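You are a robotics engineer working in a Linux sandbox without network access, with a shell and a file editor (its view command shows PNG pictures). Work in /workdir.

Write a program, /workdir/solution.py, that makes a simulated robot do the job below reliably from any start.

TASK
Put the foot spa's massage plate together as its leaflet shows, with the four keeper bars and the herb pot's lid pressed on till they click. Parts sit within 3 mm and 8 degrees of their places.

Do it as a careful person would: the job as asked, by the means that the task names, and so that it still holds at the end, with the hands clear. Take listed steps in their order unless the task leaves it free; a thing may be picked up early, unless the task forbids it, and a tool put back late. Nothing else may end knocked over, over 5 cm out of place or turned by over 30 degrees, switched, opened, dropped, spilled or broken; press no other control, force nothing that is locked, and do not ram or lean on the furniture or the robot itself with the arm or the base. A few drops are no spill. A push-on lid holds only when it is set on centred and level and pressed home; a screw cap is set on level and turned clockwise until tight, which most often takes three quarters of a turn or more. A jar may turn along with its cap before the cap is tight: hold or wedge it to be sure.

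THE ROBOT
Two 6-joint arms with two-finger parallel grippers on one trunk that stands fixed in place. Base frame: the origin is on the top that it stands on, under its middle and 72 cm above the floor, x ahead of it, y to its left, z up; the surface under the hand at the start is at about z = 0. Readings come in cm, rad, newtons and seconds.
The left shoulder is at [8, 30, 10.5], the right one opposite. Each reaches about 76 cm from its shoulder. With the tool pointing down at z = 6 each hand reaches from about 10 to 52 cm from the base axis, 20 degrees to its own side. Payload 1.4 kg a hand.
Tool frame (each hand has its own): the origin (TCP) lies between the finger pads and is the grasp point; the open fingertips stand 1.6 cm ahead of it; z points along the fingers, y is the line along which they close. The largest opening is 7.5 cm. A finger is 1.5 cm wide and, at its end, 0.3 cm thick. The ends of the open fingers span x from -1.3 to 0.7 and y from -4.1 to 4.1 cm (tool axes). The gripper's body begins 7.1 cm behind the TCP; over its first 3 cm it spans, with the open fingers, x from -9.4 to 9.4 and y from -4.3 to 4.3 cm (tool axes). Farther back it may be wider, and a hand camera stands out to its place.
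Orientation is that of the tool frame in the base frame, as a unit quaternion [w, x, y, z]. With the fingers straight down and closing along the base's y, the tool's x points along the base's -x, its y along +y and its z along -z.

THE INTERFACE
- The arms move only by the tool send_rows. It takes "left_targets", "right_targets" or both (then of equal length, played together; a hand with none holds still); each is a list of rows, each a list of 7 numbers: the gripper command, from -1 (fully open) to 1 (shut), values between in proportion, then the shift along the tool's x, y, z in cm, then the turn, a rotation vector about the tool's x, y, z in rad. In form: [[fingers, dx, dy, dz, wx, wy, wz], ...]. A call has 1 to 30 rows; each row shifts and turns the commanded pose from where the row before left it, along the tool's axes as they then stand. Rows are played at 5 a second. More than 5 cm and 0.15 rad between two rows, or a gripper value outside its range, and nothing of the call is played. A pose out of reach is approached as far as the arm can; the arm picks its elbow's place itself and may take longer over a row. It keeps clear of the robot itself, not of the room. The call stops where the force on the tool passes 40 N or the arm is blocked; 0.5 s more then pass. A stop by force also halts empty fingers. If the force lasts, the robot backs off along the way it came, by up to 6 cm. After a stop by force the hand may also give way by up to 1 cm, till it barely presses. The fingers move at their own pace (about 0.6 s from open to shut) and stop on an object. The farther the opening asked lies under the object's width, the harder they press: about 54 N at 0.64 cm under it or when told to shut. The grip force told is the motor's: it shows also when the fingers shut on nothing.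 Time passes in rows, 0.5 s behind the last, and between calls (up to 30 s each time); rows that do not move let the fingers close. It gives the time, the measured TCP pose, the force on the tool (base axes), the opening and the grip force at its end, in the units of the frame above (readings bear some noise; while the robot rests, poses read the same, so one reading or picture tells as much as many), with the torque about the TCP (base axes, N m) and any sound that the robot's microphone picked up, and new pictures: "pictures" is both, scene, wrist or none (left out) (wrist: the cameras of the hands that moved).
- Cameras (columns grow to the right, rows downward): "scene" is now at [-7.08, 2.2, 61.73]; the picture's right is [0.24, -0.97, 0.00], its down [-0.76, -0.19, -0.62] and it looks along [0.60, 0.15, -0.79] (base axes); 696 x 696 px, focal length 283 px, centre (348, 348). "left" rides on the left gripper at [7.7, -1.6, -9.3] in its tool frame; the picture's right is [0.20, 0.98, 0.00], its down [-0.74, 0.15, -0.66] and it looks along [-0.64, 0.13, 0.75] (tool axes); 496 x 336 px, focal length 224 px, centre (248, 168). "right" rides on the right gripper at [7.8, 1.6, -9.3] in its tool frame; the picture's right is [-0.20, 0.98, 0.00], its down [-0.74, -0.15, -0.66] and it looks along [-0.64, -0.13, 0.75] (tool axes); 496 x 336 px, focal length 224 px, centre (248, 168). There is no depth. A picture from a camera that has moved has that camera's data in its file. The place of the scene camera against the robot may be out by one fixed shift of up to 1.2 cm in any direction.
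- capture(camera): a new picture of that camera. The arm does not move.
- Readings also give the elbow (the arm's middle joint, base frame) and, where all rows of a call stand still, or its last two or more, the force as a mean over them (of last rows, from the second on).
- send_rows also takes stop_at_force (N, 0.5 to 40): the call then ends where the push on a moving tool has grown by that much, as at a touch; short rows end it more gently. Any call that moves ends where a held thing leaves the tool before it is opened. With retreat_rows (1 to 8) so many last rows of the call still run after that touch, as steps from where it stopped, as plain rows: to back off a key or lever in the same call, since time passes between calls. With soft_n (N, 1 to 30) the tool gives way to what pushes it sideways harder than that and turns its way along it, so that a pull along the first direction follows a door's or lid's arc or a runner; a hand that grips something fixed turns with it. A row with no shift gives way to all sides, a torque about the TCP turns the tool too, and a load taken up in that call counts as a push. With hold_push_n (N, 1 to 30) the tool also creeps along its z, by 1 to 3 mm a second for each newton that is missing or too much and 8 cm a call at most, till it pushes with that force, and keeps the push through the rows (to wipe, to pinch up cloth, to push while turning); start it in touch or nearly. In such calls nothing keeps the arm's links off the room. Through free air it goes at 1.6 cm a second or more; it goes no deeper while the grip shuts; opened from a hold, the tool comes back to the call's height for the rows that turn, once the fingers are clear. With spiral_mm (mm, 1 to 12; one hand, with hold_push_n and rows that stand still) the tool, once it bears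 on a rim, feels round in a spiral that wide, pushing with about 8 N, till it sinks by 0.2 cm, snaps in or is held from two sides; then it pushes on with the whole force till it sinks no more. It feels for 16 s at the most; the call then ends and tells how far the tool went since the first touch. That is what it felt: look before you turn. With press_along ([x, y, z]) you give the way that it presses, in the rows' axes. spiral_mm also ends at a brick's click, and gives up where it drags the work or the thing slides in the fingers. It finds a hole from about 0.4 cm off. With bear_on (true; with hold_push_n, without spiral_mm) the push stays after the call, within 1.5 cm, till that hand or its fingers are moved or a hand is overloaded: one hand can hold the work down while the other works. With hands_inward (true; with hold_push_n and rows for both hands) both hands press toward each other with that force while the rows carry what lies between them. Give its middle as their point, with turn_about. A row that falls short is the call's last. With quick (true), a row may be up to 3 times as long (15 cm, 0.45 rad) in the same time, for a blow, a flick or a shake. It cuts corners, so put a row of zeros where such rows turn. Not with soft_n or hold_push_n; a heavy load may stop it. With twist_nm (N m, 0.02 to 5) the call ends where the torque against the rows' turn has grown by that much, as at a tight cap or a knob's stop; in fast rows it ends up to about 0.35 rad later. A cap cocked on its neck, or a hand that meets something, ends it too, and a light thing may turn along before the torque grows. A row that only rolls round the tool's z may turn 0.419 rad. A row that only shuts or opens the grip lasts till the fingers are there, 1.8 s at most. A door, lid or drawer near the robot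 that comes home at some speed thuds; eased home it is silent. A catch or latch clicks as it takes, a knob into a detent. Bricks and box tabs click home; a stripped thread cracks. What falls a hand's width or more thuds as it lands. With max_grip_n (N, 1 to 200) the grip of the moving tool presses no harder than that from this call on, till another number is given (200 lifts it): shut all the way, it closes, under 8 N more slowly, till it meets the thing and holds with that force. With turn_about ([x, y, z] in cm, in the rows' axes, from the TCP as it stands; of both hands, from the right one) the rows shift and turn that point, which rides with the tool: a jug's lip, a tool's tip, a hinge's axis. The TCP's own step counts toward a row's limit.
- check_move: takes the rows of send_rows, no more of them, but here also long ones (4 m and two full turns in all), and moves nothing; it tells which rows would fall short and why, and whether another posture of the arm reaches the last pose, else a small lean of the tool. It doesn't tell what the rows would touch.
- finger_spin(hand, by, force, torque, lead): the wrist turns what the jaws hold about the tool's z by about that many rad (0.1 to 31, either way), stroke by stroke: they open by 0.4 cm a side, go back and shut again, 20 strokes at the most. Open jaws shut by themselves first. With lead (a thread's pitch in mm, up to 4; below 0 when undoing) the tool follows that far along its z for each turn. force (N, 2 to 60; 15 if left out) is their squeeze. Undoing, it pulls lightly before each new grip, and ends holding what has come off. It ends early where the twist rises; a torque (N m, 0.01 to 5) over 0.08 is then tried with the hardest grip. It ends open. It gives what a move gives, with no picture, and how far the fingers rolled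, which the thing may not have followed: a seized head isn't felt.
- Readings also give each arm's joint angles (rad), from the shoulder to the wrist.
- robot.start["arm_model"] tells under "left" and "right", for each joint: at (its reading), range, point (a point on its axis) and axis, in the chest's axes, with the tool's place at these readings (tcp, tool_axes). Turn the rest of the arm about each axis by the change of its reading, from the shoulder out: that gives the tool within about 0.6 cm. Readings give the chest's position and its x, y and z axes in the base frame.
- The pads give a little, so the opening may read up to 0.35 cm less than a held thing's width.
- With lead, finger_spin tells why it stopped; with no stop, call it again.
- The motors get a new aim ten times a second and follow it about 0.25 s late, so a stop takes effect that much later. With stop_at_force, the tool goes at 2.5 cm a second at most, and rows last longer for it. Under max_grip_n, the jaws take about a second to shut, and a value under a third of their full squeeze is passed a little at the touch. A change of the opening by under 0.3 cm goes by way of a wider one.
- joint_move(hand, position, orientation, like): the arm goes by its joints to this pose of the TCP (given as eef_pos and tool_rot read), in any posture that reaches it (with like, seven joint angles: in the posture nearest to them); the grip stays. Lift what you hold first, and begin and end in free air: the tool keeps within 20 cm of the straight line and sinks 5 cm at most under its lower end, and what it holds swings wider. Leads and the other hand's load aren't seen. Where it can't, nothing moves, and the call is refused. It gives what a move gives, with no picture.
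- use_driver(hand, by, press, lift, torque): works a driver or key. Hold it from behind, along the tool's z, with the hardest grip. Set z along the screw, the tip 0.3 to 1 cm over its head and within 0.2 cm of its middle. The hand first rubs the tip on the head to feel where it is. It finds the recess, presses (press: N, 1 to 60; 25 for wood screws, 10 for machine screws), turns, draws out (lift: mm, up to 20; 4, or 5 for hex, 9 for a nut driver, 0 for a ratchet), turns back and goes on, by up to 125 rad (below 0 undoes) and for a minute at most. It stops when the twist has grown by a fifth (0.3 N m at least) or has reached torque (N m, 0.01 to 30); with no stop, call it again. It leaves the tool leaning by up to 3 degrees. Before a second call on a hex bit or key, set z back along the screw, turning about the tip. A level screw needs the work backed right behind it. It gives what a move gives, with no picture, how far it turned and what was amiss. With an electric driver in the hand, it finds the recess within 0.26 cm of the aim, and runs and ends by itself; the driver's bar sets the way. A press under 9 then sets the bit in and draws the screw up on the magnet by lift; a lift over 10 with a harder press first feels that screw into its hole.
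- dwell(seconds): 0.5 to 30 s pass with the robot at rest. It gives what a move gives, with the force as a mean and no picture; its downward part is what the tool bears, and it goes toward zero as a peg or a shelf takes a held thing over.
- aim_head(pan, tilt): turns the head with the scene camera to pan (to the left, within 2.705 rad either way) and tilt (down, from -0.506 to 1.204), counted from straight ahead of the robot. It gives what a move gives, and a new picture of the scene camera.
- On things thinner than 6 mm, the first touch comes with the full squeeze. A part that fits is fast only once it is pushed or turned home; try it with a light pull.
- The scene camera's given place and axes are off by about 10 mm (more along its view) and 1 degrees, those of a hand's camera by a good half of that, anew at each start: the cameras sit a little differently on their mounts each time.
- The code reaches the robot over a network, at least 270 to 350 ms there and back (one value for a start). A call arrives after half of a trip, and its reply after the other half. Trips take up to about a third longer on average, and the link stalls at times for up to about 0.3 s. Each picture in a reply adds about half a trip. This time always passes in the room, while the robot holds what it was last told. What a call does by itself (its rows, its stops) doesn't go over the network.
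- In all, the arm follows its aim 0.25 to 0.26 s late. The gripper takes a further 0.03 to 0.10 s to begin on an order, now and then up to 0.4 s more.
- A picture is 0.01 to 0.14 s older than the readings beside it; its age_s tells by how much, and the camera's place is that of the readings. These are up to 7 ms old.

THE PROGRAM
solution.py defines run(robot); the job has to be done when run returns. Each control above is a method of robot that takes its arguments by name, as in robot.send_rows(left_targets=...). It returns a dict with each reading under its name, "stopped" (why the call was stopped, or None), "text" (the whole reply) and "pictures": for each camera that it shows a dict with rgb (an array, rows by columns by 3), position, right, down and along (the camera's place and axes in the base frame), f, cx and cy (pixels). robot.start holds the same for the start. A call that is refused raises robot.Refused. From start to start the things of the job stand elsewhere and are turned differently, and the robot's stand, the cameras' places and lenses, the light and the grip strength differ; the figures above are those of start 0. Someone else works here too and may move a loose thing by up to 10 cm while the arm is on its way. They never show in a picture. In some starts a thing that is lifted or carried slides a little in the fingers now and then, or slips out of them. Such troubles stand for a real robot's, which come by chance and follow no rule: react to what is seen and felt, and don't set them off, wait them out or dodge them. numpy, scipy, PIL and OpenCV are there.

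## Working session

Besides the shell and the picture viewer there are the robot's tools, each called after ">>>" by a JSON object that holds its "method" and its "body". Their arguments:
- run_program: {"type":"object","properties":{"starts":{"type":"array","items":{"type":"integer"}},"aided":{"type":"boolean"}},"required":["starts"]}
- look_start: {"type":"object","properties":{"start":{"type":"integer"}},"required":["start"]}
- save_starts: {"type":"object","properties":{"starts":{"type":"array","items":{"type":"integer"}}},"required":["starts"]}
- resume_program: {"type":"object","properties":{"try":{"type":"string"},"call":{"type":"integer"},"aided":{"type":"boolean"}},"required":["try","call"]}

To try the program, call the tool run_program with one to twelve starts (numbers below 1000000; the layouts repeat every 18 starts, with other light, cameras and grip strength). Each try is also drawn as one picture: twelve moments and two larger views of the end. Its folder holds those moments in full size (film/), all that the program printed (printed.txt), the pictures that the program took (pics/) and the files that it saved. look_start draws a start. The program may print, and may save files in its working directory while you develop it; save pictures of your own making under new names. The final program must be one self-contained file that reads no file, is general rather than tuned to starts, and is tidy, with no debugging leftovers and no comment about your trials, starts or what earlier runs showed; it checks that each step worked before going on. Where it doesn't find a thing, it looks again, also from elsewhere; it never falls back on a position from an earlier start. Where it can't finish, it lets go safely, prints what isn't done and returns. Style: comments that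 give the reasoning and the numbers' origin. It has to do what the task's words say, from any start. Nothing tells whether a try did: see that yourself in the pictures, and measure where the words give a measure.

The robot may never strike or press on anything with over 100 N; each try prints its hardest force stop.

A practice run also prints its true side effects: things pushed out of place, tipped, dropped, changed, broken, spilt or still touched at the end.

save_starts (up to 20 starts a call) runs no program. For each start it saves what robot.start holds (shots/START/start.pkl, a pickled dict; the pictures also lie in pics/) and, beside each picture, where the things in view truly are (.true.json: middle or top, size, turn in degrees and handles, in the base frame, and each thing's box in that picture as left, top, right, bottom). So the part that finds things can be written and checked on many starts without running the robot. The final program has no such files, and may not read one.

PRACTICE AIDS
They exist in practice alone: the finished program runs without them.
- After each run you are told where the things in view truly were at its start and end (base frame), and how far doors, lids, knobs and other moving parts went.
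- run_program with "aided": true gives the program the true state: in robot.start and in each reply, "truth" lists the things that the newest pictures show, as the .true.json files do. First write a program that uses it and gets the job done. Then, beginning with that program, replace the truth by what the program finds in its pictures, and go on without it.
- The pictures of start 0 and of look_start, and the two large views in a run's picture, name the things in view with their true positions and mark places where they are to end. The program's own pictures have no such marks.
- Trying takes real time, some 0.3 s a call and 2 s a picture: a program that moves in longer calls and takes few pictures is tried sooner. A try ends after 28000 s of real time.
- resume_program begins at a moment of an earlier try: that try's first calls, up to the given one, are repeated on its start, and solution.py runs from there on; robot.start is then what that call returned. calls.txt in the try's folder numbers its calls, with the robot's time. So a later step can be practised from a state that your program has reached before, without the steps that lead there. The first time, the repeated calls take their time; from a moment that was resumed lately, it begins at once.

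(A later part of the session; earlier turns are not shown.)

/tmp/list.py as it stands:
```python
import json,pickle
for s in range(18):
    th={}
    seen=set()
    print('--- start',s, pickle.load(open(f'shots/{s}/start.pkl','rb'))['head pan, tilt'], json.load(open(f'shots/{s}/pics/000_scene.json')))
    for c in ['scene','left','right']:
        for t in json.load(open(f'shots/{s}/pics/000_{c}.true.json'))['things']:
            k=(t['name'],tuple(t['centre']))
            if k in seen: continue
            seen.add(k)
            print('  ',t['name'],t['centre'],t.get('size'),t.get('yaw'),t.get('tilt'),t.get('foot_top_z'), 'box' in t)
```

View /workdir/v/m0.png

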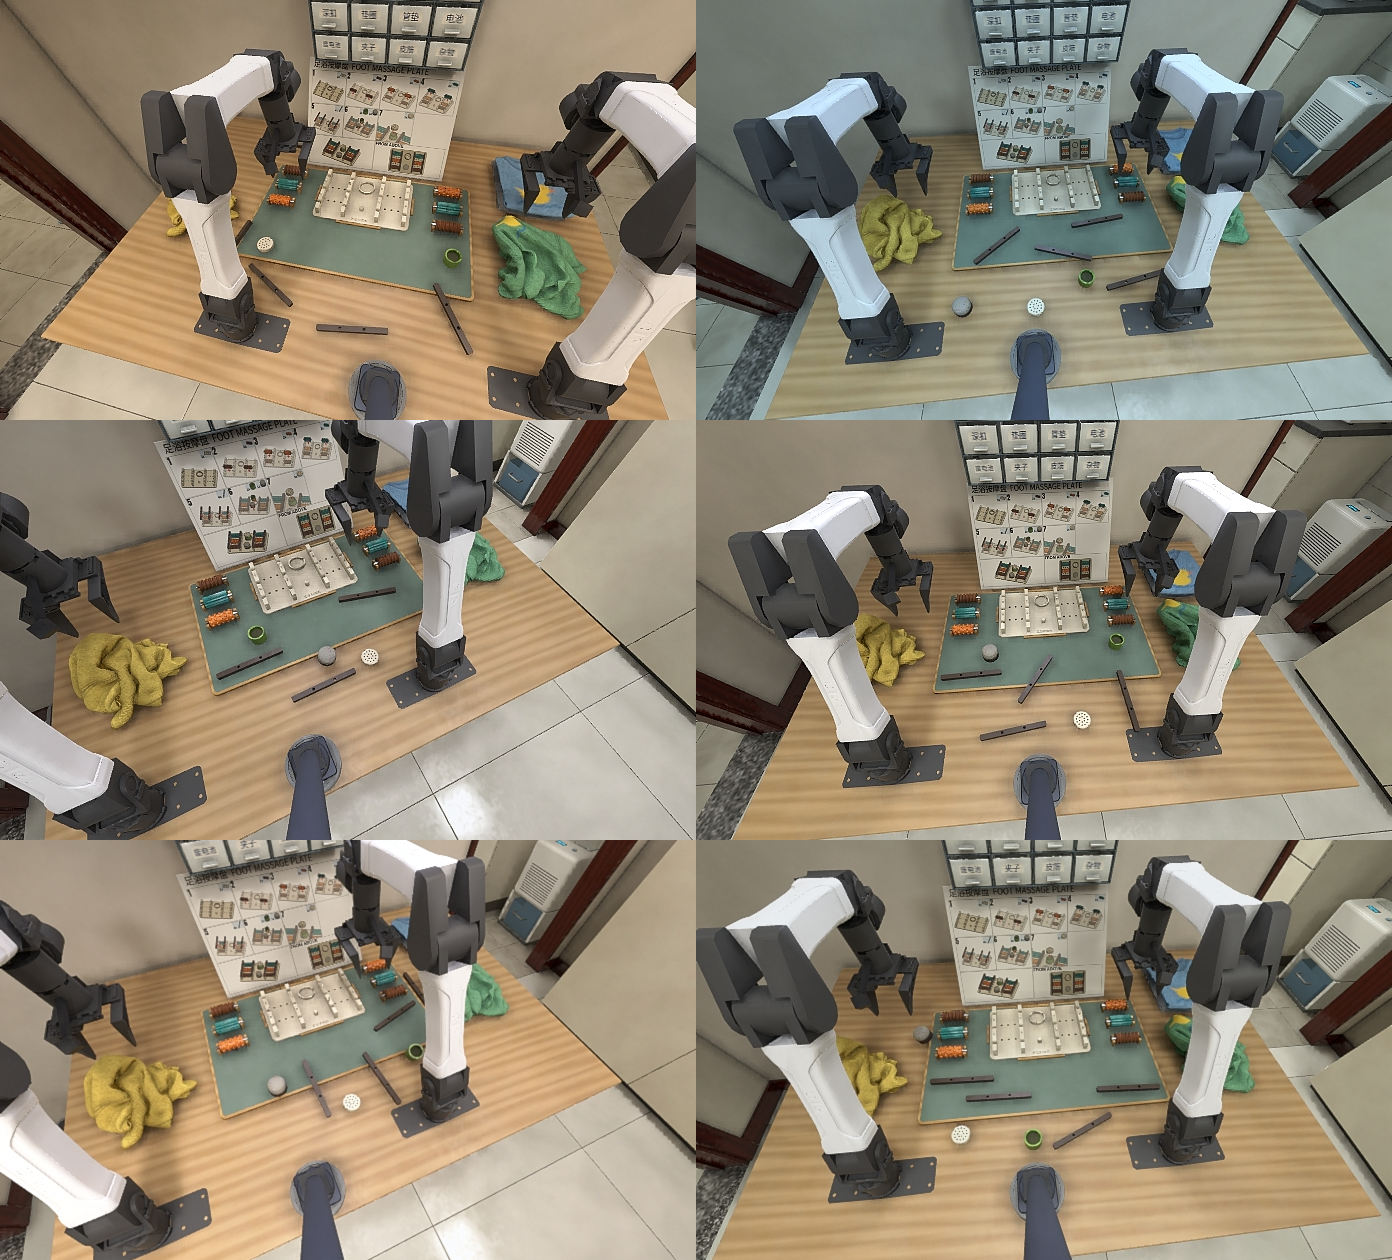

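View /workdir/v/m1.png

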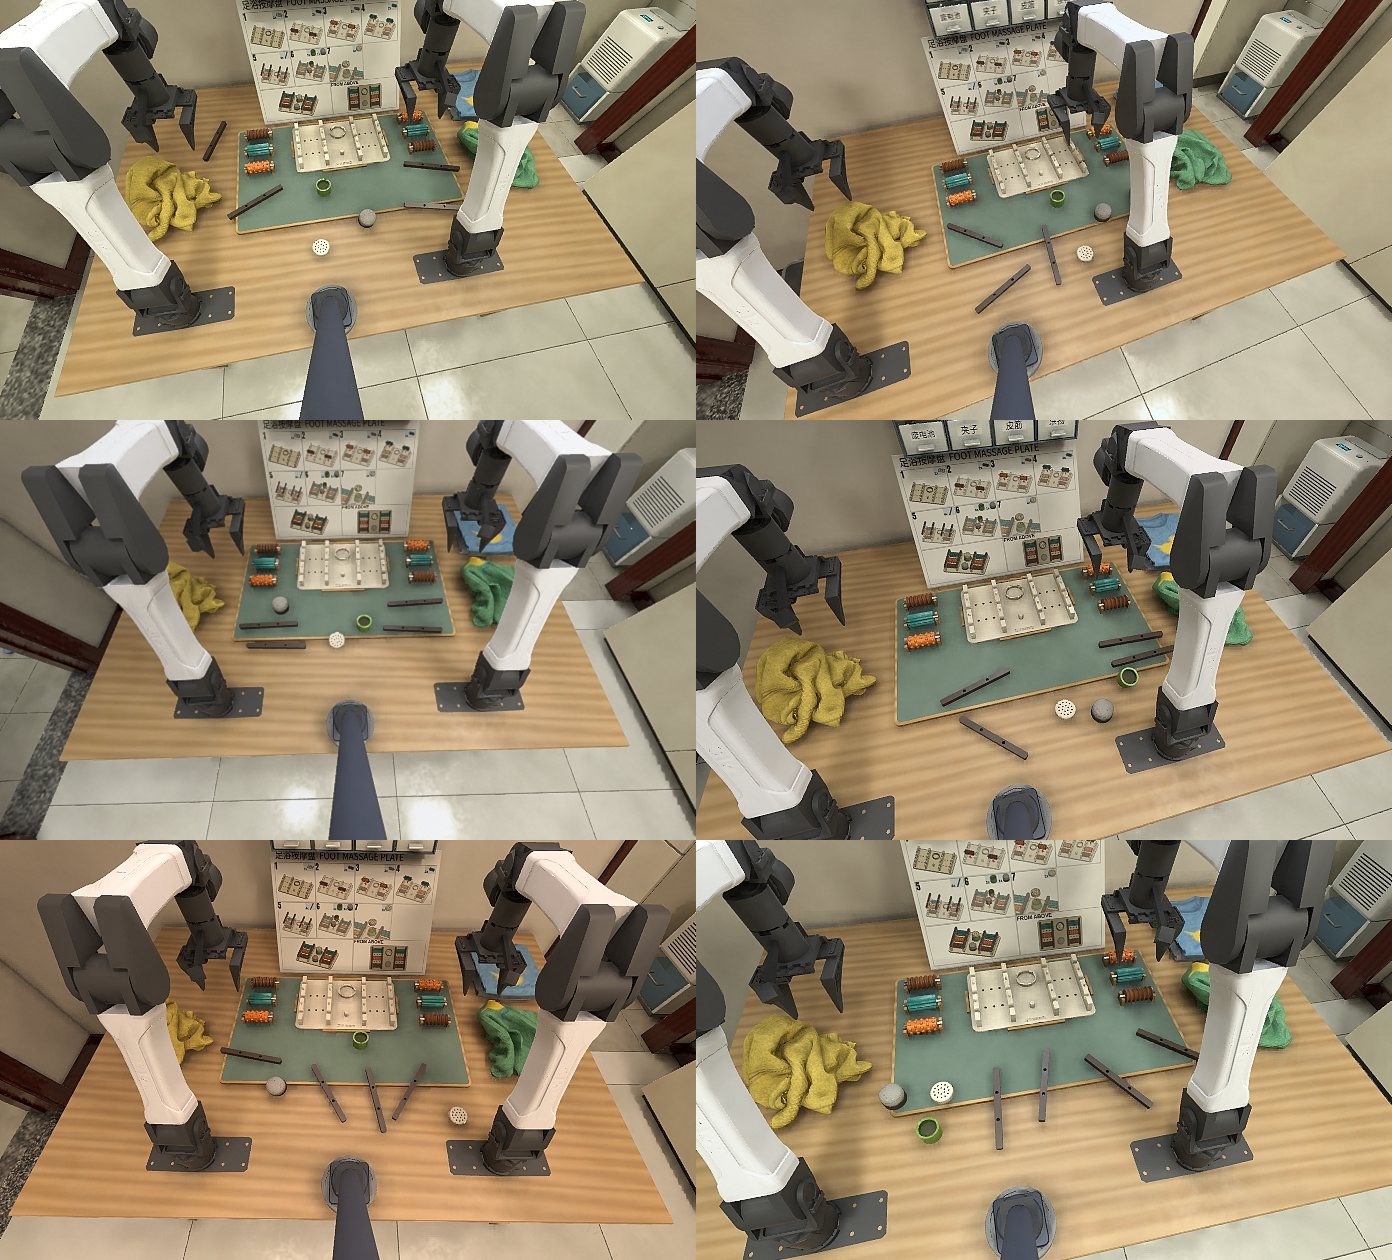

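View /workdir/v/m2.png

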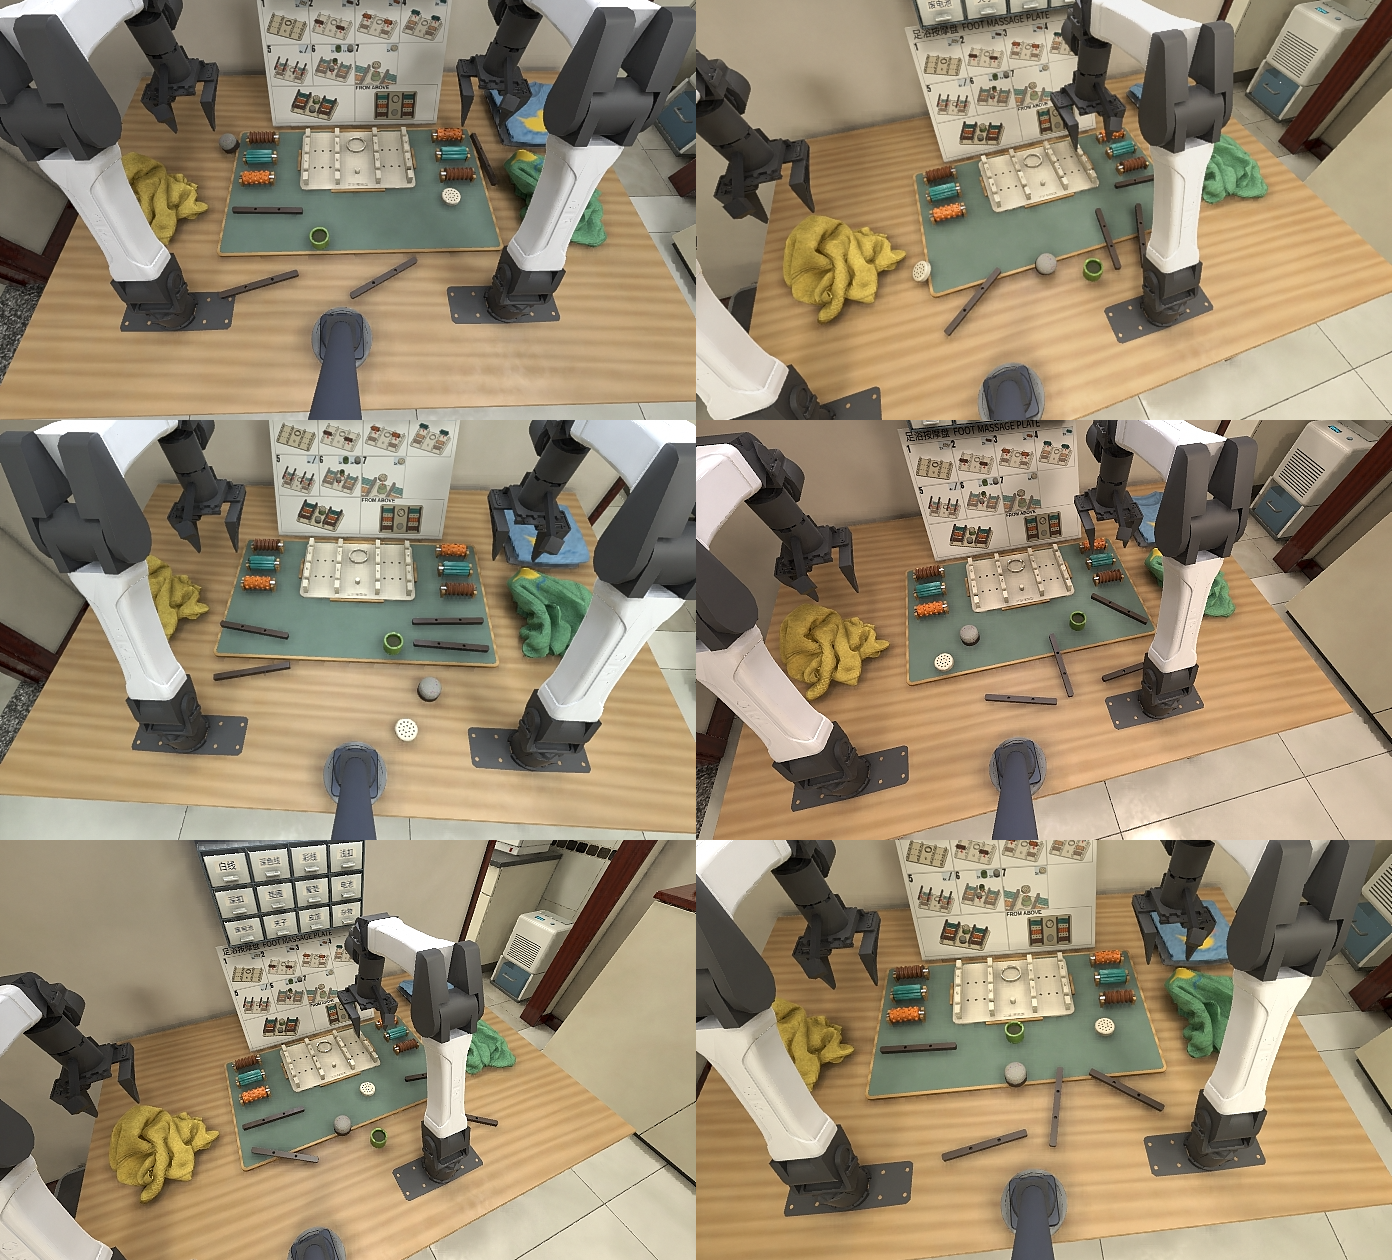

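```bash
cd /workdir; python3 /tmp/list.py | tail -n +120 | grep -v -e shirt -e teal -e orange | cut -c1-110
```

```text
--- start 7 [-0.347, 1.0] {'position': [-8.06, -2.87, 60.9], 'right': [-0.3401, -0.9404, 0.0], 'down': [-0.791
   ribbed brown roller [51.4, 3.5, 2.6] [7.8, 3.0, 3.0] -90.0 11 [0.8, 4.4] True
   ribbed brown roller [39.4, -41.5, 2.6] [7.8, 3.0, 3.0] -90.0 11 [0.8, 4.4] True
   pumice disc [23.5, -29.3, 2.6] [4.2, 4.0, 3.4] 127.0 0 [0.9, 4.3] True
   herb pot [31.2, -20.0, 2.3] [3.8, 3.8, 2.8] 113.0 0 [0.9, 3.7] True
   keeper bar [17.6, -13.4, 1.1] [1.2, 15.0, 1.1] 84.0 5 [0.0, 2.3] True
   keeper bar [28.0, 2.5, 1.5] [1.2, 15.0, 1.1] 139.0 0 [0.9, 2.0] True
   keeper bar [13.4, -0.9, 0.6] [1.2, 15.0, 1.1] -156.0 0 [0.0, 1.1] True
   herb pot lid [14.9, -20.9, 0.8] [4.0, 4.0, 1.6] -127.0 0 [0.0, 1.6] True
   massage plate [45.3, -19.0, 2.8] [26.0, 17.0, 3.7] -90.0 0 [0.9, 4.6] True
   massage work board [38.5, -19.0, 1.4] [58.0, 34.0, 2.8] -90.0 0 [0.0, 2.8] True
   massage leaflet [67.0, -19.0, 13.3] [42.0, 19.3, 26.5] -90.0 0 [0.0, 26.5] True
--- start 8 [-0.007, 1.098] {'position': [-8.44, -0.05, 60.11], 'right': [-0.0066, -1.0, 0.0], 'down': [-0.890
   ribbed brown roller [51.4, 23.5, 2.6] [7.8, 3.0, 3.0] -90.0 11 [0.8, 4.4] True
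   ribbed brown roller [39.4, -21.5, 2.6] [7.8, 3.0, 3.0] -90.0 11 [0.8, 4.4] True
   pumice disc [31.0, 17.8, 2.6] [4.2, 4.0, 3.4] -118.0 0 [0.9, 4.3] True
   herb pot [24.8, -4.2, 2.3] [3.8, 3.8, 2.8] -35.0 0 [0.9, 3.7] True
   keeper bar [31.5, -18.5, 1.5] [1.2, 15.0, 1.1] 3.0 0 [0.9, 2.0] True
   keeper bar [19.9, 18.2, 0.6] [1.2, 15.0, 1.1] -2.0 0 [0.0, 1.1] True
   keeper bar [23.4, -16.7, 1.5] [1.2, 15.0, 1.1] 176.0 0 [0.9, 2.0] True
   keeper bar [25.5, 20.5, 1.5] [1.2, 15.0, 1.1] 2.0 0 [0.9, 2.0] True
   herb pot lid [20.8, 2.8, 1.4] [4.0, 4.0, 1.6] 12.0 33 [-0.5, 3.3] True
--- start 9 [-0.258, 0.955] {'position': [-7.5, -2.25, 61.29], 'right': [-0.2559, -0.9667, 0.0], 'down': [-0.7
   ribbed brown roller [51.4, 13.5, 2.6] [7.8, 3.0, 3.0] -90.0 11 [0.8, 4.4] True
   ribbed brown roller [39.4, -31.5, 2.6] [7.8, 3.0, 3.0] -90.0 11 [0.8, 4.4] True
   pumice disc [14.7, -19.5, 1.7] [4.2, 4.0, 3.4] 174.0 0 [0.0, 3.4] True
   herb pot [20.0, -26.8, 1.9] [3.8, 3.8, 2.8] -3.0 18 [-0.1, 3.8] True
   keeper bar [29.1, -31.6, 1.5] [1.2, 15.0, 1.1] 178.0 0 [0.9, 2.0] True
   keeper bar [15.0, 2.1, 0.6] [1.2, 15.0, 1.1] -43.0 0 [0.0, 1.1] True
   keeper bar [24.3, -32.6, 1.5] [1.2, 15.0, 1.1] 2.0 0 [0.9, 2.0] True
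   keeper bar [25.9, 3.6, 1.5] [1.2, 15.0, 1.1] -163.0 0 [0.9, 2.0] True
   herb pot lid [16.8, -12.6, 0.8] [4.0, 4.0, 1.6] 35.0 0 [0.0, 1.6] True
   massage plate [45.3, -9.0, 2.8] [26.0, 17.0, 3.7] -90.0 0 [0.9, 4.6] True
   massage work board [38.5, -9.0, 1.4] [58.0, 34.0, 2.8] -90.0 0 [0.0, 2.8] True
--- start 10 [0.009, 1.033] {'position': [-7.86, 0.07, 60.62], 'right': [0.009, -1.0, 0.0], 'down': [-0.8587, 
   ribbed brown roller [51.4, 23.5, 2.6] [7.8, 3.0, 3.0] -90.0 11 [0.8, 4.4] True
   ribbed brown roller [39.4, -21.5, 2.6] [7.8, 3.0, 3.0] -90.0 11 [0.8, 4.4] True
   pumice disc [20.2, 16.3, 2.3] [4.2, 4.0, 3.4] -25.0 19 [-0.2, 4.8] True
   herb pot [32.8, -2.5, 2.3] [3.8, 3.8, 2.8] -175.0 0 [0.9, 3.7] True
   keeper bar [18.1, -5.7, 1.2] [1.2, 15.0, 1.1] 102.0 5 [0.0, 2.3] True
   keeper bar [19.5, 4.8, 1.2] [1.2, 15.0, 1.1] -60.0 6 [0.0, 2.5] True
   keeper bar [20.1, -13.4, 1.3] [1.2, 15.0, 1.1] 59.0 6 [0.0, 2.6] True
   keeper bar [28.5, 23.5, 1.5] [1.2, 15.0, 1.1] 169.0 0 [0.9, 2.0] True
   herb pot lid [14.4, -23.2, 0.8] [4.0, 4.0, 1.6] 90.0 0 [0.0, 1.6] True
--- start 11 [-0.202, 1.002] {'position': [-7.76, -1.69, 60.88], 'right': [-0.2017, -0.9795, 0.0], 'down': [-0
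   ribbed brown roller [51.4, 13.5, 2.6] [7.8, 3.0, 3.0] -90.0 11 [0.8, 4.4] True
   ribbed brown roller [39.4, -31.5, 2.6] [7.8, 3.0, 3.0] -90.0 11 [0.8, 4.4] True
   pumice disc [24.8, 19.0, 2.6] [4.2, 4.0, 3.4] 104.0 0 [0.9, 4.3] True
   herb pot [17.5, 13.0, 1.4] [3.8, 3.8, 2.8] 50.0 0 [0.0, 2.8] True
   keeper bar [26.0, -34.4, 1.5] [1.2, 15.0, 1.1] -40.0 0 [0.9, 2.0] True
   keeper bar [22.8, -7.9, 1.5] [1.2, 15.0, 1.1] 76.0 0 [0.9, 2.0] True
   keeper bar [20.7, -21.4, 1.4] [1.2, 15.0, 1.1] 128.0 7 [0.0, 2.7] True
   keeper bar [19.8, 1.1, 1.3] [1.2, 15.0, 1.1] -95.0 6 [0.0, 2.6] True
   herb pot lid [24.1, 10.5, 1.7] [4.0, 4.0, 1.6] 58.0 0 [0.9, 2.5] True
   massage plate [45.3, -9.0, 2.8] [26.0, 17.0, 3.7] -90.0 0 [0.9, 4.6] True
   massage work board [38.5, -9.0, 1.4] [58.0, 34.0, 2.8] -90.0 0 [0.0, 2.8] True
--- start 12 [-0.031, 1.056] {'position': [-8.06, -0.25, 60.44], 'right': [-0.031, -0.9995, 0.0], 'down': [-0.
   ribbed brown roller [46.4, 18.5, 2.6] [7.8, 3.0, 3.0] -90.0 11 [0.8, 4.4] True
   ribbed brown roller [34.4, -26.5, 2.6] [7.8, 3.0, 3.0] -90.0 11 [0.8, 4.4] True
   pumice disc [45.4, 26.7, 2.2] [4.2, 4.0, 3.4] 156.0 16 [-0.2, 4.5] True
   herb pot [19.2, 4.2, 2.3] [3.8, 3.8, 2.8] -87.0 0 [0.9, 3.7] True
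   keeper bar [11.4, -8.3, 0.6] [1.2, 15.0, 1.1] -152.0 0 [0.0, 1.1] True
   keeper bar [26.5, 15.5, 1.5] [1.2, 15.0, 1.1] -2.0 0 [0.9, 2.0] True
   keeper bar [40.0, -34.0, 1.1] [1.2, 15.0, 1.1] -80.0 20 [0.0, 2.2] True
   keeper bar [10.6, 15.6, 0.6] [1.2, 15.0, 1.1] -164.0 0 [0.0, 1.1] True
   herb pot lid [28.8, -24.0, 1.7] [4.0, 4.0, 1.6] -161.0 0 [0.9, 2.5] True
--- start 13 [-0.332, 0.927] {'position': [-7.47, -2.94, 61.54], 'right': [-0.3255, -0.9455, 0.0], 'down': [-0
   ribbed brown roller [51.4, 3.5, 2.6] [7.8, 3.0, 3.0] -90.0 11 [0.8, 4.4] True
   ribbed brown roller [39.4, -41.5, 2.6] [7.8, 3.0, 3.0] -90.0 11 [0.8, 4.4] True
   pumice disc [20.6, -12.7, 2.4] [4.2, 4.0, 3.4] -81.0 23 [-0.1, 4.9] True
   herb pot [16.9, -21.1, 1.4] [3.8, 3.8, 2.8] 115.0 0 [0.0, 2.8] True
   keeper bar [21.2, -34.2, 1.4] [1.2, 15.0, 1.1] -111.0 7 [0.0, 2.8] True
   keeper bar [18.4, 2.3, 1.1] [1.2, 15.0, 1.1] 37.0 6 [0.0, 2.2] True
   keeper bar [35.0, -42.5, 1.5] [1.2, 15.0, 1.1] 177.0 0 [0.9, 2.0] True
   keeper bar [22.9, -27.1, 1.5] [1.2, 15.0, 1.1] 82.0 0 [0.9, 2.0] True
   herb pot lid [27.4, 10.7, 1.4] [4.0, 4.0, 1.6] 96.0 33 [-0.5, 3.3] True
   massage plate [45.3, -19.0, 2.8] [26.0, 17.0, 3.7] -90.0 0 [0.9, 4.6] True
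   massage work board [38.5, -19.0, 1.4] [58.0, 34.0, 2.8] -90.0 0 [0.0, 2.8] True
--- start 14 [0.037, 1.045] {'position': [-7.96, 0.3, 60.53], 'right': [0.0371, -0.9993, 0.0], 'down': [-0.864
   ribbed brown roller [51.4, 23.5, 2.6] [7.8, 3.0, 3.0] -90.0 11 [0.8, 4.4] True
   ribbed brown roller [39.4, -21.5, 2.6] [7.8, 3.0, 3.0] -90.0 11 [0.8, 4.4] True
   pumice disc [16.0, -13.5, 1.7] [4.2, 4.0, 3.4] -106.0 0 [0.0, 3.4] True
   herb pot [25.0, -6.7, 2.3] [3.8, 3.8, 2.8] -79.0 0 [0.9, 3.7] True
   keeper bar [31.5, -18.5, 1.5] [1.2, 15.0, 1.1] 3.0 0 [0.9, 2.0] True
   keeper bar [27.6, 22.3, 1.5] [1.2, 15.0, 1.1] 171.0 0 [0.9, 2.0] True
   keeper bar [25.5, -18.5, 1.5] [1.2, 15.0, 1.1] -3.0 0 [0.9, 2.0] True
   keeper bar [18.4, 21.1, 0.6] [1.2, 15.0, 1.1] -168.0 90 [0.0, 1.2] True
   herb pot lid [8.2, -8.8, 0.8] [4.0, 4.0, 1.6] 108.0 0 [0.0, 1.6] True
--- start 15 [-0.229, 1.035] {'position': [-8.08, -1.85, 60.61], 'right': [-0.2264, -0.974, 0.0], 'down': [-0.
   ribbed brown roller [51.4, 13.5, 2.6] [7.8, 3.0, 3.0] -90.0 11 [0.8, 4.4] True
   ribbed brown roller [39.4, -31.5, 2.6] [7.8, 3.0, 3.0] -90.0 11 [0.8, 4.4] True
   pumice disc [30.1, 5.4, 2.6] [4.2, 4.0, 3.4] 12.0 0 [0.9, 4.3] True
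   herb pot [28.1, -19.7, 2.3] [3.8, 3.8, 2.8] -157.0 0 [0.9, 3.7] True
   keeper bar [29.9, -30.9, 1.5] [1.2, 15.0, 1.1] 134.0 0 [0.9, 2.0] True
   keeper bar [18.8, -13.1, 1.2] [1.2, 15.0, 1.1] 92.0 5 [0.0, 2.4] True
   keeper bar [14.2, -28.6, 0.6] [1.2, 15.0, 1.1] 6.0 0 [0.0, 1.1] True
   keeper bar [13.1, -3.0, 0.6] [1.2, 15.0, 1.1] 163.0 0 [0.0, 1.1] True
   herb pot lid [24.7, 11.6, 1.7] [4.0, 4.0, 1.6] 103.0 0 [0.9, 2.5] True
   massage plate [45.3, -9.0, 2.8] [26.0, 17.0, 3.7] -90.0 0 [0.9, 4.6] True
   massage work board [38.5, -9.0, 1.4] [58.0, 34.0, 2.8] -90.0 0 [0.0, 2.8] True
--- start 16 [-0.398, 0.84] {'position': [-7.08, -3.75, 62.35], 'right': [-0.3875, -0.9219, 0.0], 'down': [-0.
   ribbed brown roller [51.4, 3.5, 2.6] [7.8, 3.0, 3.0] -90.0 11 [0.8, 4.4] True
   ribbed brown roller [39.4, -41.5, 2.6] [7.8, 3.0, 3.0] -90.0 11 [0.8, 4.4] True
   pumice disc [22.7, -14.0, 2.6] [4.2, 4.0, 3.4] -1.0 0 [0.9, 4.3] True
   herb pot [16.8, -20.6, 1.4] [3.8, 3.8, 2.8] 147.0 0 [0.0, 2.8] True
   keeper bar [13.7, -43.4, 0.6] [1.2, 15.0, 1.1] 143.0 0 [0.0, 1.1] True
   keeper bar [31.5, 0.5, 1.5] [1.2, 15.0, 1.1] -2.0 0 [0.9, 2.0] True
   keeper bar [27.9, -42.6, 1.5] [1.2, 15.0, 1.1] 169.0 0 [0.9, 2.0] True
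   keeper bar [21.4, 0.4, 1.4] [1.2, 15.0, 1.1] -30.0 12 [0.0, 2.9] True
   herb pot lid [30.1, -24.1, 1.7] [4.0, 4.0, 1.6] -117.0 0 [0.9, 2.5] True
   massage plate [45.3, -19.0, 2.8] [26.0, 17.0, 3.7] -90.0 0 [0.9, 4.6] True
   massage work board [38.5, -19.0, 1.4] [58.0, 34.0, 2.8] -90.0 0 [0.0, 2.8] True
--- start 17 [-0.112, 1.031] {'position': [-7.89, -0.91, 60.64], 'right': [-0.1118, -0.9937, 0.0], 'down': [-0
   ribbed brown roller [51.4, 23.5, 2.6] [7.8, 3.0, 3.0] -90.0 11 [0.8, 4.4] True
   ribbed brown roller [39.4, -21.5, 2.6] [7.8, 3.0, 3.0] -90.0 11 [0.8, 4.4] True
   pumice disc [23.1, 1.5, 2.6] [4.2, 4.0, 3.4] 27.0 0 [0.9, 4.3] True
   herb pot [32.7, 1.1, 2.3] [3.8, 3.8, 2.8] -56.0 0 [0.9, 3.7] True
   keeper bar [18.4, -18.8, 1.1] [1.2, 15.0, 1.1] 145.0 7 [0.0, 2.2] True
   keeper bar [31.5, 20.5, 1.5] [1.2, 15.0, 1.1] -2.0 0 [0.9, 2.0] True
   keeper bar [16.6, -5.5, 1.1] [1.2, 15.0, 1.1] -102.0 4 [0.0, 2.2] True
   keeper bar [10.7, 7.7, 0.6] [1.2, 15.0, 1.1] -169.0 0 [0.0, 1.1] True
   herb pot lid [32.4, -17.4, 1.7] [4.0, 4.0, 1.6] -121.0 0 [0.9, 2.5] True
```

```bash
cd /workdir; cat > solution.py <<'E'
import numpy as np, pickle, os, sys
from scipy.spatial.transform import Rotation as Rot
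def q2R(q): return Rot.from_quat([q[1],q[2],q[3],q[0]]).as_matrix()
DOWN=np.array([[-1,0,0],[0,1,0],[0,0,-1.]])
def ori(yaw=0,pitch=0):
    return Rot.from_euler('z',yaw,degrees=True).as_matrix()@Rot.from_euler('y',-pitch,degrees=True).as_matrix()@DOWN
def run(robot):
    print(os.getcwd(), os.listdir('.'), sys.version, [a for a in dir(robot) if not a.startswith('_')])
    st={'r':robot.start}
    cmd={h:(np.array(robot.start[h+'_eef_pos']),q2R(robot.start[h+'_tool_rot'])) for h in ('left','right')}
    log=[]
    def go(h,p,R,g=-1,pic='wrist'):
        p0,R0=cmd[h]; p=np.array(p,float)
        rv=Rot.from_matrix(R0.T@R).as_rotvec()
        n=int(max(1,np.ceil(np.linalg.norm(p-p0)/3.0),np.ceil(np.linalg.norm(rv)/0.12)))
        rows=[];Rc=R0
        for i in range(n):
            rows.append([g,*(Rc.T@(p-p0)/n),*(rv/n)]); Rc=Rc@Rot.from_rotvec(rv/n).as_matrix()
        rows.append([g,0,0,0,0,0,0])
        r=robot.send_rows(**{h+'_targets':[[float(x) for x in r] for r in rows]},pictures=pic)
        cmd[h]=(p,R)
        print('cmd',p,'got',r[h+'_eef_pos'],'rot err',np.degrees(Rot.from_matrix(q2R(r[h+'_tool_rot'])@R.T).as_rotvec()).round(2),r['stopped'],r[h+'_force'],r['t'])
        log.append(r)
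        return r
    r=go('left',[40,25,22],ori(0,0),pic='none'); print(r['text']); print(r.keys())
    # leaflet
    for y in (21,11,1):
        go('left',[50,y,20],ori(-12 if y<15 else 0,35))
    for y in (1,11,21):
        go('left',[51,y,10],ori(-12 if y<15 else 0,35))
    go('left',[45,15,14],ori(0,0))
    go('left',[45,12,10],ori(0,0))
    go('left',[42,17,8],ori(0,0))
    go('left',[42,5,8],ori(0,0))
    go('left',[38,11,12],ori(0,-30))
    go('left',[45,11,12],ori(-90,0))
    go('left',[45,15,8],ori(-90,0))
    go('left',[45,20,12],ori(0,0),pic='none')
    go('left',[42,33,8],ori(0,0))
    go('left',[45,33,8],ori(-90,0))
    go('left',[26,32,6],ori(0,0))
    go('right',[30,-13,7],ori(0,0))
    go('right',[20,-13,6],ori(30,0))
    go('right',[20,-13,6],ori(110,0))
    pickle.dump(log,open('log.pkl','wb'))
E
```

```text
(no output)
```

>>> {"method": "run_program", "body": {"starts": [0], "aided": true}}

```text
start 0: the program ran to its end; ended at 43 s after 21 calls; force stops 2, the hardest at 54 N; side effects: none; picture: runs/003_start0/film.png
truly, at the start (base frame, cm): ribbed brown roller middle [51.4, 33.5, 2.6], turned -90.0 degrees; ribbed brown roller middle [39.4, -11.5, 2.6], turned -90.0 degrees; knobbed orange roller middle [51.4, -11.5, 2.6], turned -90.0 degrees; knobbed orange roller middle [39.4, 33.5, 2.6], turned -90.0 degrees; fluted teal roller middle [45.4, 33.5, 2.6], turned -90.0 degrees; fluted teal roller middle [45.4, -11.5, 2.6], turned -90.0 degrees; pumice disc middle [66.7, 36.8, 1.7], turned 164.0 degrees; herb pot middle [30.5, -12.8, 2.3], turned -177.0 degrees; keeper bar middle [10.2, 6.8, 0.6], turned -171.0 degrees; keeper bar middle [23.9, 40.4, 1.3], turned 78.0 degrees; keeper bar middle [17.1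, -13.1, 1.1], turned -60.0 degrees; keeper bar middle [16.0, 27.6, 0.6], turned -29.0 degrees; herb pot lid middle [25.3, 32.3, 1.7], turned 133.0 degrees; green t-shirt middle [33.9, -31.0, 2.6]; folded child's t-shirt middle [59.0, -34.0, 3.1], turned -89.0 degrees; massage plate middle [45.3, 11.0, 2.8], turned -90.0 degrees
truly, at the end (base frame, cm): ribbed brown roller middle [39.4, -11.7, 2.6], turned -90.0 degrees; knobbed orange roller middle [51.4, -11.5, 2.6], turned -90.0 degrees; fluted teal roller middle [45.4, -11.5, 2.6], turned -90.0 degrees; herb pot middle [30.5, -12.8, 2.3], turned -177.0 degrees; keeper bar middle [10.2, 6.8, 0.6], turned -171.0 degrees; keeper bar middle [23.9, 40.5, 1.3], turned 78.0 degrees; keeper bar middle [17.1, -13.1, 1.1], turned -60.0 degrees; keeper bar middle [16.0, 27.6, 0.6], turned -29.0 degrees; green t-shirt middle [33.9, -31.0, 2.6]; massage plate middle [45.3, 1.1, 4.5], turned -90.0 degrees; massage work board middle [38.5, 11.0, 1.4], turned -90.0 degrees; folded child's t-shirt middle [59.0, -34.0, 3.1], turned -89.0 degrees; folded child's t-shirt middle [60.0, -33.6, 1.0], turned -91.0 degrees; massage leaflet middle [67.1, 11.0, 13.3], turned -90.0 degrees; odds and ends drawer middle [72.7, -3.8, 30.4], slid to 0.0 (shut 0.0, open 9.0); rubber bands drawer middle [72.7, 5.4, 30.4], slid to 0.0 (shut 0.0, open 9.0)
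truly, parts that move: odds and ends drawer slides from 0 (shut) to 90 (open) mm: 0 at the start, 0 to 0 on the way, 0 at the end; rubber bands drawer slides from 0 (shut) to 90 (open) mm: 0 at the start, 0 to 0 on the way, 0 at the end
'right_joint angles', 'right_elbow', "left joints allow a turn about the tool's z of", 'chest position', 'chest axes', 'head pan, tilt', 'truth', 'pictures'])
cmd [50. 21. 20.] got [49.64, 24.42, 13.08] rot err [-0.18  0.92 -0.18] None [4.1, -0.8, 0.8] 3.4
cmd [50. 11. 20.] got [50.1, 14.32, 13.49] rot err [-0.61 -0.79 -0.08] None [-3.6, 2.5, -2.2] 5.5
cmd [50.  1. 20.] got [50.29, 4.31, 13.75] rot err [-0.89 -1.01 -0.41] None [-4.0, 2.7, -2.1] 7.5
cmd [51.  1. 10.] got [50.2, 4.72, 4.36] rot err [ 0.37  1.3  -0.2 ] None [-10.0, 6.7, 20.5] 9.5
cmd [51. 11. 10.] got [51.48, 11.05, 4.1] rot err [-9.05 -1.13 -1.08] None [3.4, -14.0, -1.2] 11.5
cmd [51. 21. 10.] got [57.91, 18.88, 10.7] rot err [-16.72 -20.67  -2.36] None [11.7, -16.8, 16.4] 13.5
cmd [45. 15. 14.] got [51.53, 13.28, 8.59] rot err [-13.72 -15.33   3.92] None [3.6, -15.4, 4.3] 15.9
cmd [45. 12. 10.] got [49.48, 11.24, 4.5] rot err [-10.92 -11.15   0.57] None [7.1, -14.0, 7.8] 17.5
cmd [42. 17.  8.] got [49.71, 11.12, 5.3] rot err [-15.23 -16.03   1.96] stopped in row 4 (left hand): the force on the tool passed its limit at 48 N (the readings are from after the stop); the commanded pose is now the measured one [-3.0, -3.6, 5.8] 19.2
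cmd [42.  5.  8.] got [49.73, 0.14, 8.02] rot err [-14.06 -15.67   1.73] None [-0.9, 0.1, -0.1] 21.3
cmd [38. 11. 12.] got [48.09, 2.33, 7.46] rot err [-12.61 -35.14   5.67] None [2.2, -1.7, -1.2] 22.7
cmd [45. 11. 12.] got [47.55, 2.38, 7.85] rot err [-14.38   5.93  88.02] None [0.9, -0.3, -0.4] 23.9
cmd [45. 15.  8.] got [48.73, 1.52, 11.11] rot err [-26.97  -1.62  85.51] stopped in row 3 (left hand): the force on the tool passed its limit at 54 N (the readings are from after the stop); the commanded pose is now the measured one [-4.0, 1.1, 17.2] 26.4
cmd [45. 20. 12.] got [42.02, 2.91, 12.13] rot err [-24.04   0.13  84.01] None [3.4, -1.1, 1.0] 30.4
cmd [42. 33.  8.] got [40.91, 2.75, 11.45] rot err [-23.62   0.51  83.23] None [3.9, -0.9, 0.5] 31.4
cmd [45. 33.  8.] got [41.81, 5.33, 11.18] rot err [-25.79   0.09  85.64] None [-4.4, 1.7, -1.3] 35.4
cmd [26. 32.  6.] got [41.21, -10.92, 14.32] rot err [-24.7   -2.83  69.69] None [-2.8, 3.9, -2.3] 39.0
cmd [ 30. -13.   7.] got [34.24, -20.43, 9.83] rot err [0.34 0.69 0.92] None [2.7, 0.1, 0.4] 40.8
cmd [ 20. -13.   6.] got [34.21, -20.35, 9.63] rot err [  0.28   0.31 -29.54] None [4.0, 0.5, 0.8] 42.0
cmd [ 20. -13.   6.] got [34.2, -20.35, 9.62] rot err [ 1.0000e-02  4.8000e-01 -1.0954e+02] None [2.7, 0.5, 0.2] 43.2
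```

```bash
cd /workdir; ls runs/003_start0 runs/003_start0/*/; head -c 5000 runs/003_start0/printed.txt; cat runs/003_start0/calls.txt | cut -c1-300 | head
```

```text
runs/003_start0:
calls.txt
film
film.png
log.pkl
pics
printed.txt
solution.py

runs/003_start0/film/:
00_0s.png
01_6s.png
02_6s.png
03_12s.png
04_18s.png
05_18s.png
06_24s.png
07_24s.png
08_31s.png
09_39s.png
10_39s.png
11_43s.png

runs/003_start0/pics/:
000_left.json
000_left.png
000_right.json
000_right.png
000_scene.json
000_scene.png
002_left.json
002_left.png
003_left.json
003_left.png
005_left.json
005_left.png
006_left.json
006_left.png
007_left.json
007_left.png
009_left.json
009_left.png
010_left.json
010_left.png
011_left.json
011_left.png
013_left.json
013_left.png
014_left.json
014_left.png
015_left.json
015_left.png
016_left.json
016_left.png
018_left.json
018_left.png
021_left.json
021_left.png
022_left.json
022_left.png
023_left.json
023_left.png
025_right.json
025_right.png
026_right.json
026_right.png
027_right.json
027_right.png
/workdir/runs/003_start0 ['.link', 'solution.py', 'printed.txt', 'pics'] 3.13.15 (main, Aug  5 2026, 12:25:43) [GCC 15.3.0] ['Refused', 'start']
cmd [40. 25. 22.] got [40.06, 28.49, 15.41] rot err [-0.46 -0.92  0.  ] None [-4.6, 0.3, -2.6] 1.2
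t: 1.2
left_eef_pos: [40.06, 28.49, 15.41]
left_tool_rot: [0.008, 0.0, 1.0, -0.004]
left_force: [-4.6, 0.3, -2.6]
left_moment: [0.02, 0.0, -0.03]
left_gripper_width: 7.46
left_gripper_force: 0.0
left_joint angles: [0.037, 0.449, 0.0, 1.155, 1.524, 1.562, 0.035]
left_elbow: [19.34, 29.67, 34.28]
left hand out of reach, approached as far as the arm can: row 2 (row 2: joint 4 at its end (1 is at the shoulder); short by 2.5 cm and 0.0 rad)
right_eef_pos: [40.0, -29.72, 13.06]
right_tool_rot: [0.004, 0.005, 1.0, 0.004]
right_force: [-0.2, 0.2, -0.8]
right_moment: [0.01, 0.03, -0.01]
right_gripper_width: 7.5
right_gripper_force: 0.1
right_joint angles: [0.003, 0.435, 0.0, 1.271, 1.428, 1.564, 0.014]
right_elbow: [18.95, -29.69, 34.26]
left joints allow a turn about the tool's z of: [2.094, -2.094]
chest position: [0.02, 0.0, 10.5]
chest axes: [[1.0, 0.0, 0.0], [0.0, 1.0, 0.0], [0.0, 0.0, 1.0]]
head pan, tilt: [0.241, 0.906]
dict_keys(['stopped', 'text', 't', 'left_eef_pos', 'left_tool_rot', 'left_force', 'left_moment', 'left_gripper_width', 'left_gripper_force', 'left_joint angles', 'left_elbow', 'left hand out of reach, approached as far as the arm can', 'right_eef_pos', 'right_tool_rot', 'right_force', 'right_moment', 'right_gripper_width', 'right_gripper_force', 'right_joint angles', 'right_elbow', "left joints allow a turn about the tool's z of", 'chest position', 'chest axes', 'head pan, tilt', 'truth', 'pictures'])
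cmd [50. 21. 20.] got [49.64, 24.42, 13.08] rot err [-0.18  0.92 -0.18] None [4.1, -0.8, 0.8] 3.4
cmd [50. 11. 20.] got [50.1, 14.32, 13.49] rot err [-0.61 -0.79 -0.08] None [-3.6, 2.5, -2.2] 5.5
cmd [50.  1. 20.] got [50.29, 4.31, 13.75] rot err [-0.89 -1.01 -0.41] None [-4.0, 2.7, -2.1] 7.5
cmd [51.  1. 10.] got [50.2, 4.72, 4.36] rot err [ 0.37  1.3  -0.2 ] None [-10.0, 6.7, 20.5] 9.5
cmd [51. 11. 10.] got [51.48, 11.05, 4.1] rot err [-9.05 -1.13 -1.08] None [3.4, -14.0, -1.2] 11.5
cmd [51. 21. 10.] got [57.91, 18.88, 10.7] rot err [-16.72 -20.67  -2.36] None [11.7, -16.8, 16.4] 13.5
cmd [45. 15. 14.] got [51.53, 13.28, 8.59] rot err [-13.72 -15.33   3.92] None [3.6, -15.4, 4.3] 15.9
cmd [45. 12. 10.] got [49.48, 11.24, 4.5] rot err [-10.92 -11.15   0.57] None [7.1, -14.0, 7.8] 17.5
cmd [42. 17.  8.] got [49.71, 11.12, 5.3] rot err [-15.23 -16.03   1.96] stopped in row 4 (left hand): the force on the tool passed its limit at 48 N (the readings are from after the stop); the commanded pose is now the measured one [-3.0, -3.6, 5.8] 19.2
cmd [42.  5.  8.] got [49.73, 0.14, 8.02] rot err [-14.06 -15.67   1.73] None [-0.9, 0.1, -0.1] 21.3
cmd [38. 11. 12.] got [48.09, 2.33, 7.46] rot err [-12.61 -35.14   5.67] None [2.2, -1.7, -1.2] 22.7
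cmd [45. 11. 12.] got [47.55, 2.38, 7.85] rot err [-14.38   5.93  88.02] None [0.9, -0.3, -0.4] 23.9
cmd [45. 15.  8.] got [48.73, 1.52, 11.11] rot err [-26.97  -1.62  85.51] stopped in row 3 (left hand): the force on the tool passed its limit at 54 N (the readings are from after the stop); the commanded pose is now the measured one [-4.0, 1.1, 17.2] 26.4
cmd [45. 20. 12.] got [42.02, 2.91, 12.13] rot err [-24.04   0.13  84.01] None [3.4, -1.1, 1.0] 30.4
cmd [42. 33.  8.] got [40.91, 2.75, 11.45] rot err [-23.62   0.51  83.23] None [3.9, -0.9, 0.5] 31.4
cmd [45. 33.  8.] got [41.81, 5.33, 11.18] rot err [-25.79   0.09  85.64] None [-4.4, 1.7, -1.3] 35.4
cmd [26. 32.  6.] got [41.21, -10.92, 14.32] rot err [-24.7   -2.83  69.69] None [-2.8, 3.9, -2.3] 39.0
cmd [ 30. -13.   7.] got [34.24, -20.43, 9.83] rot err [0.34 0.69 0.92] None [2.7, 0.1, 0.4] 40.8
cmd [ 20. -13.   6.] got [34.21, -20.35, 9.63] rot err [  0.28   0.31 -29.54] None [4.0, 0.5, 0.8] 42.0
cmd [ 20. -13.   6.] got [34.2, -20.35, 9.62] rot err [ 1.0000e-02  4.8000e-01 -1.0954e+02] None [2.7, 0.5, 0.2] 43.2
1 1.2 s send_rows
2 3.4 s send_rows
3 5.5 s send_rows
4 7.5 s send_rows
5 9.5 s send_rows
6 11.5 s send_rows
7 13.5 s send_rows
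8 15.9 s send_rows
9 17.5 s send_rows
10 19.2 s send_rows
```

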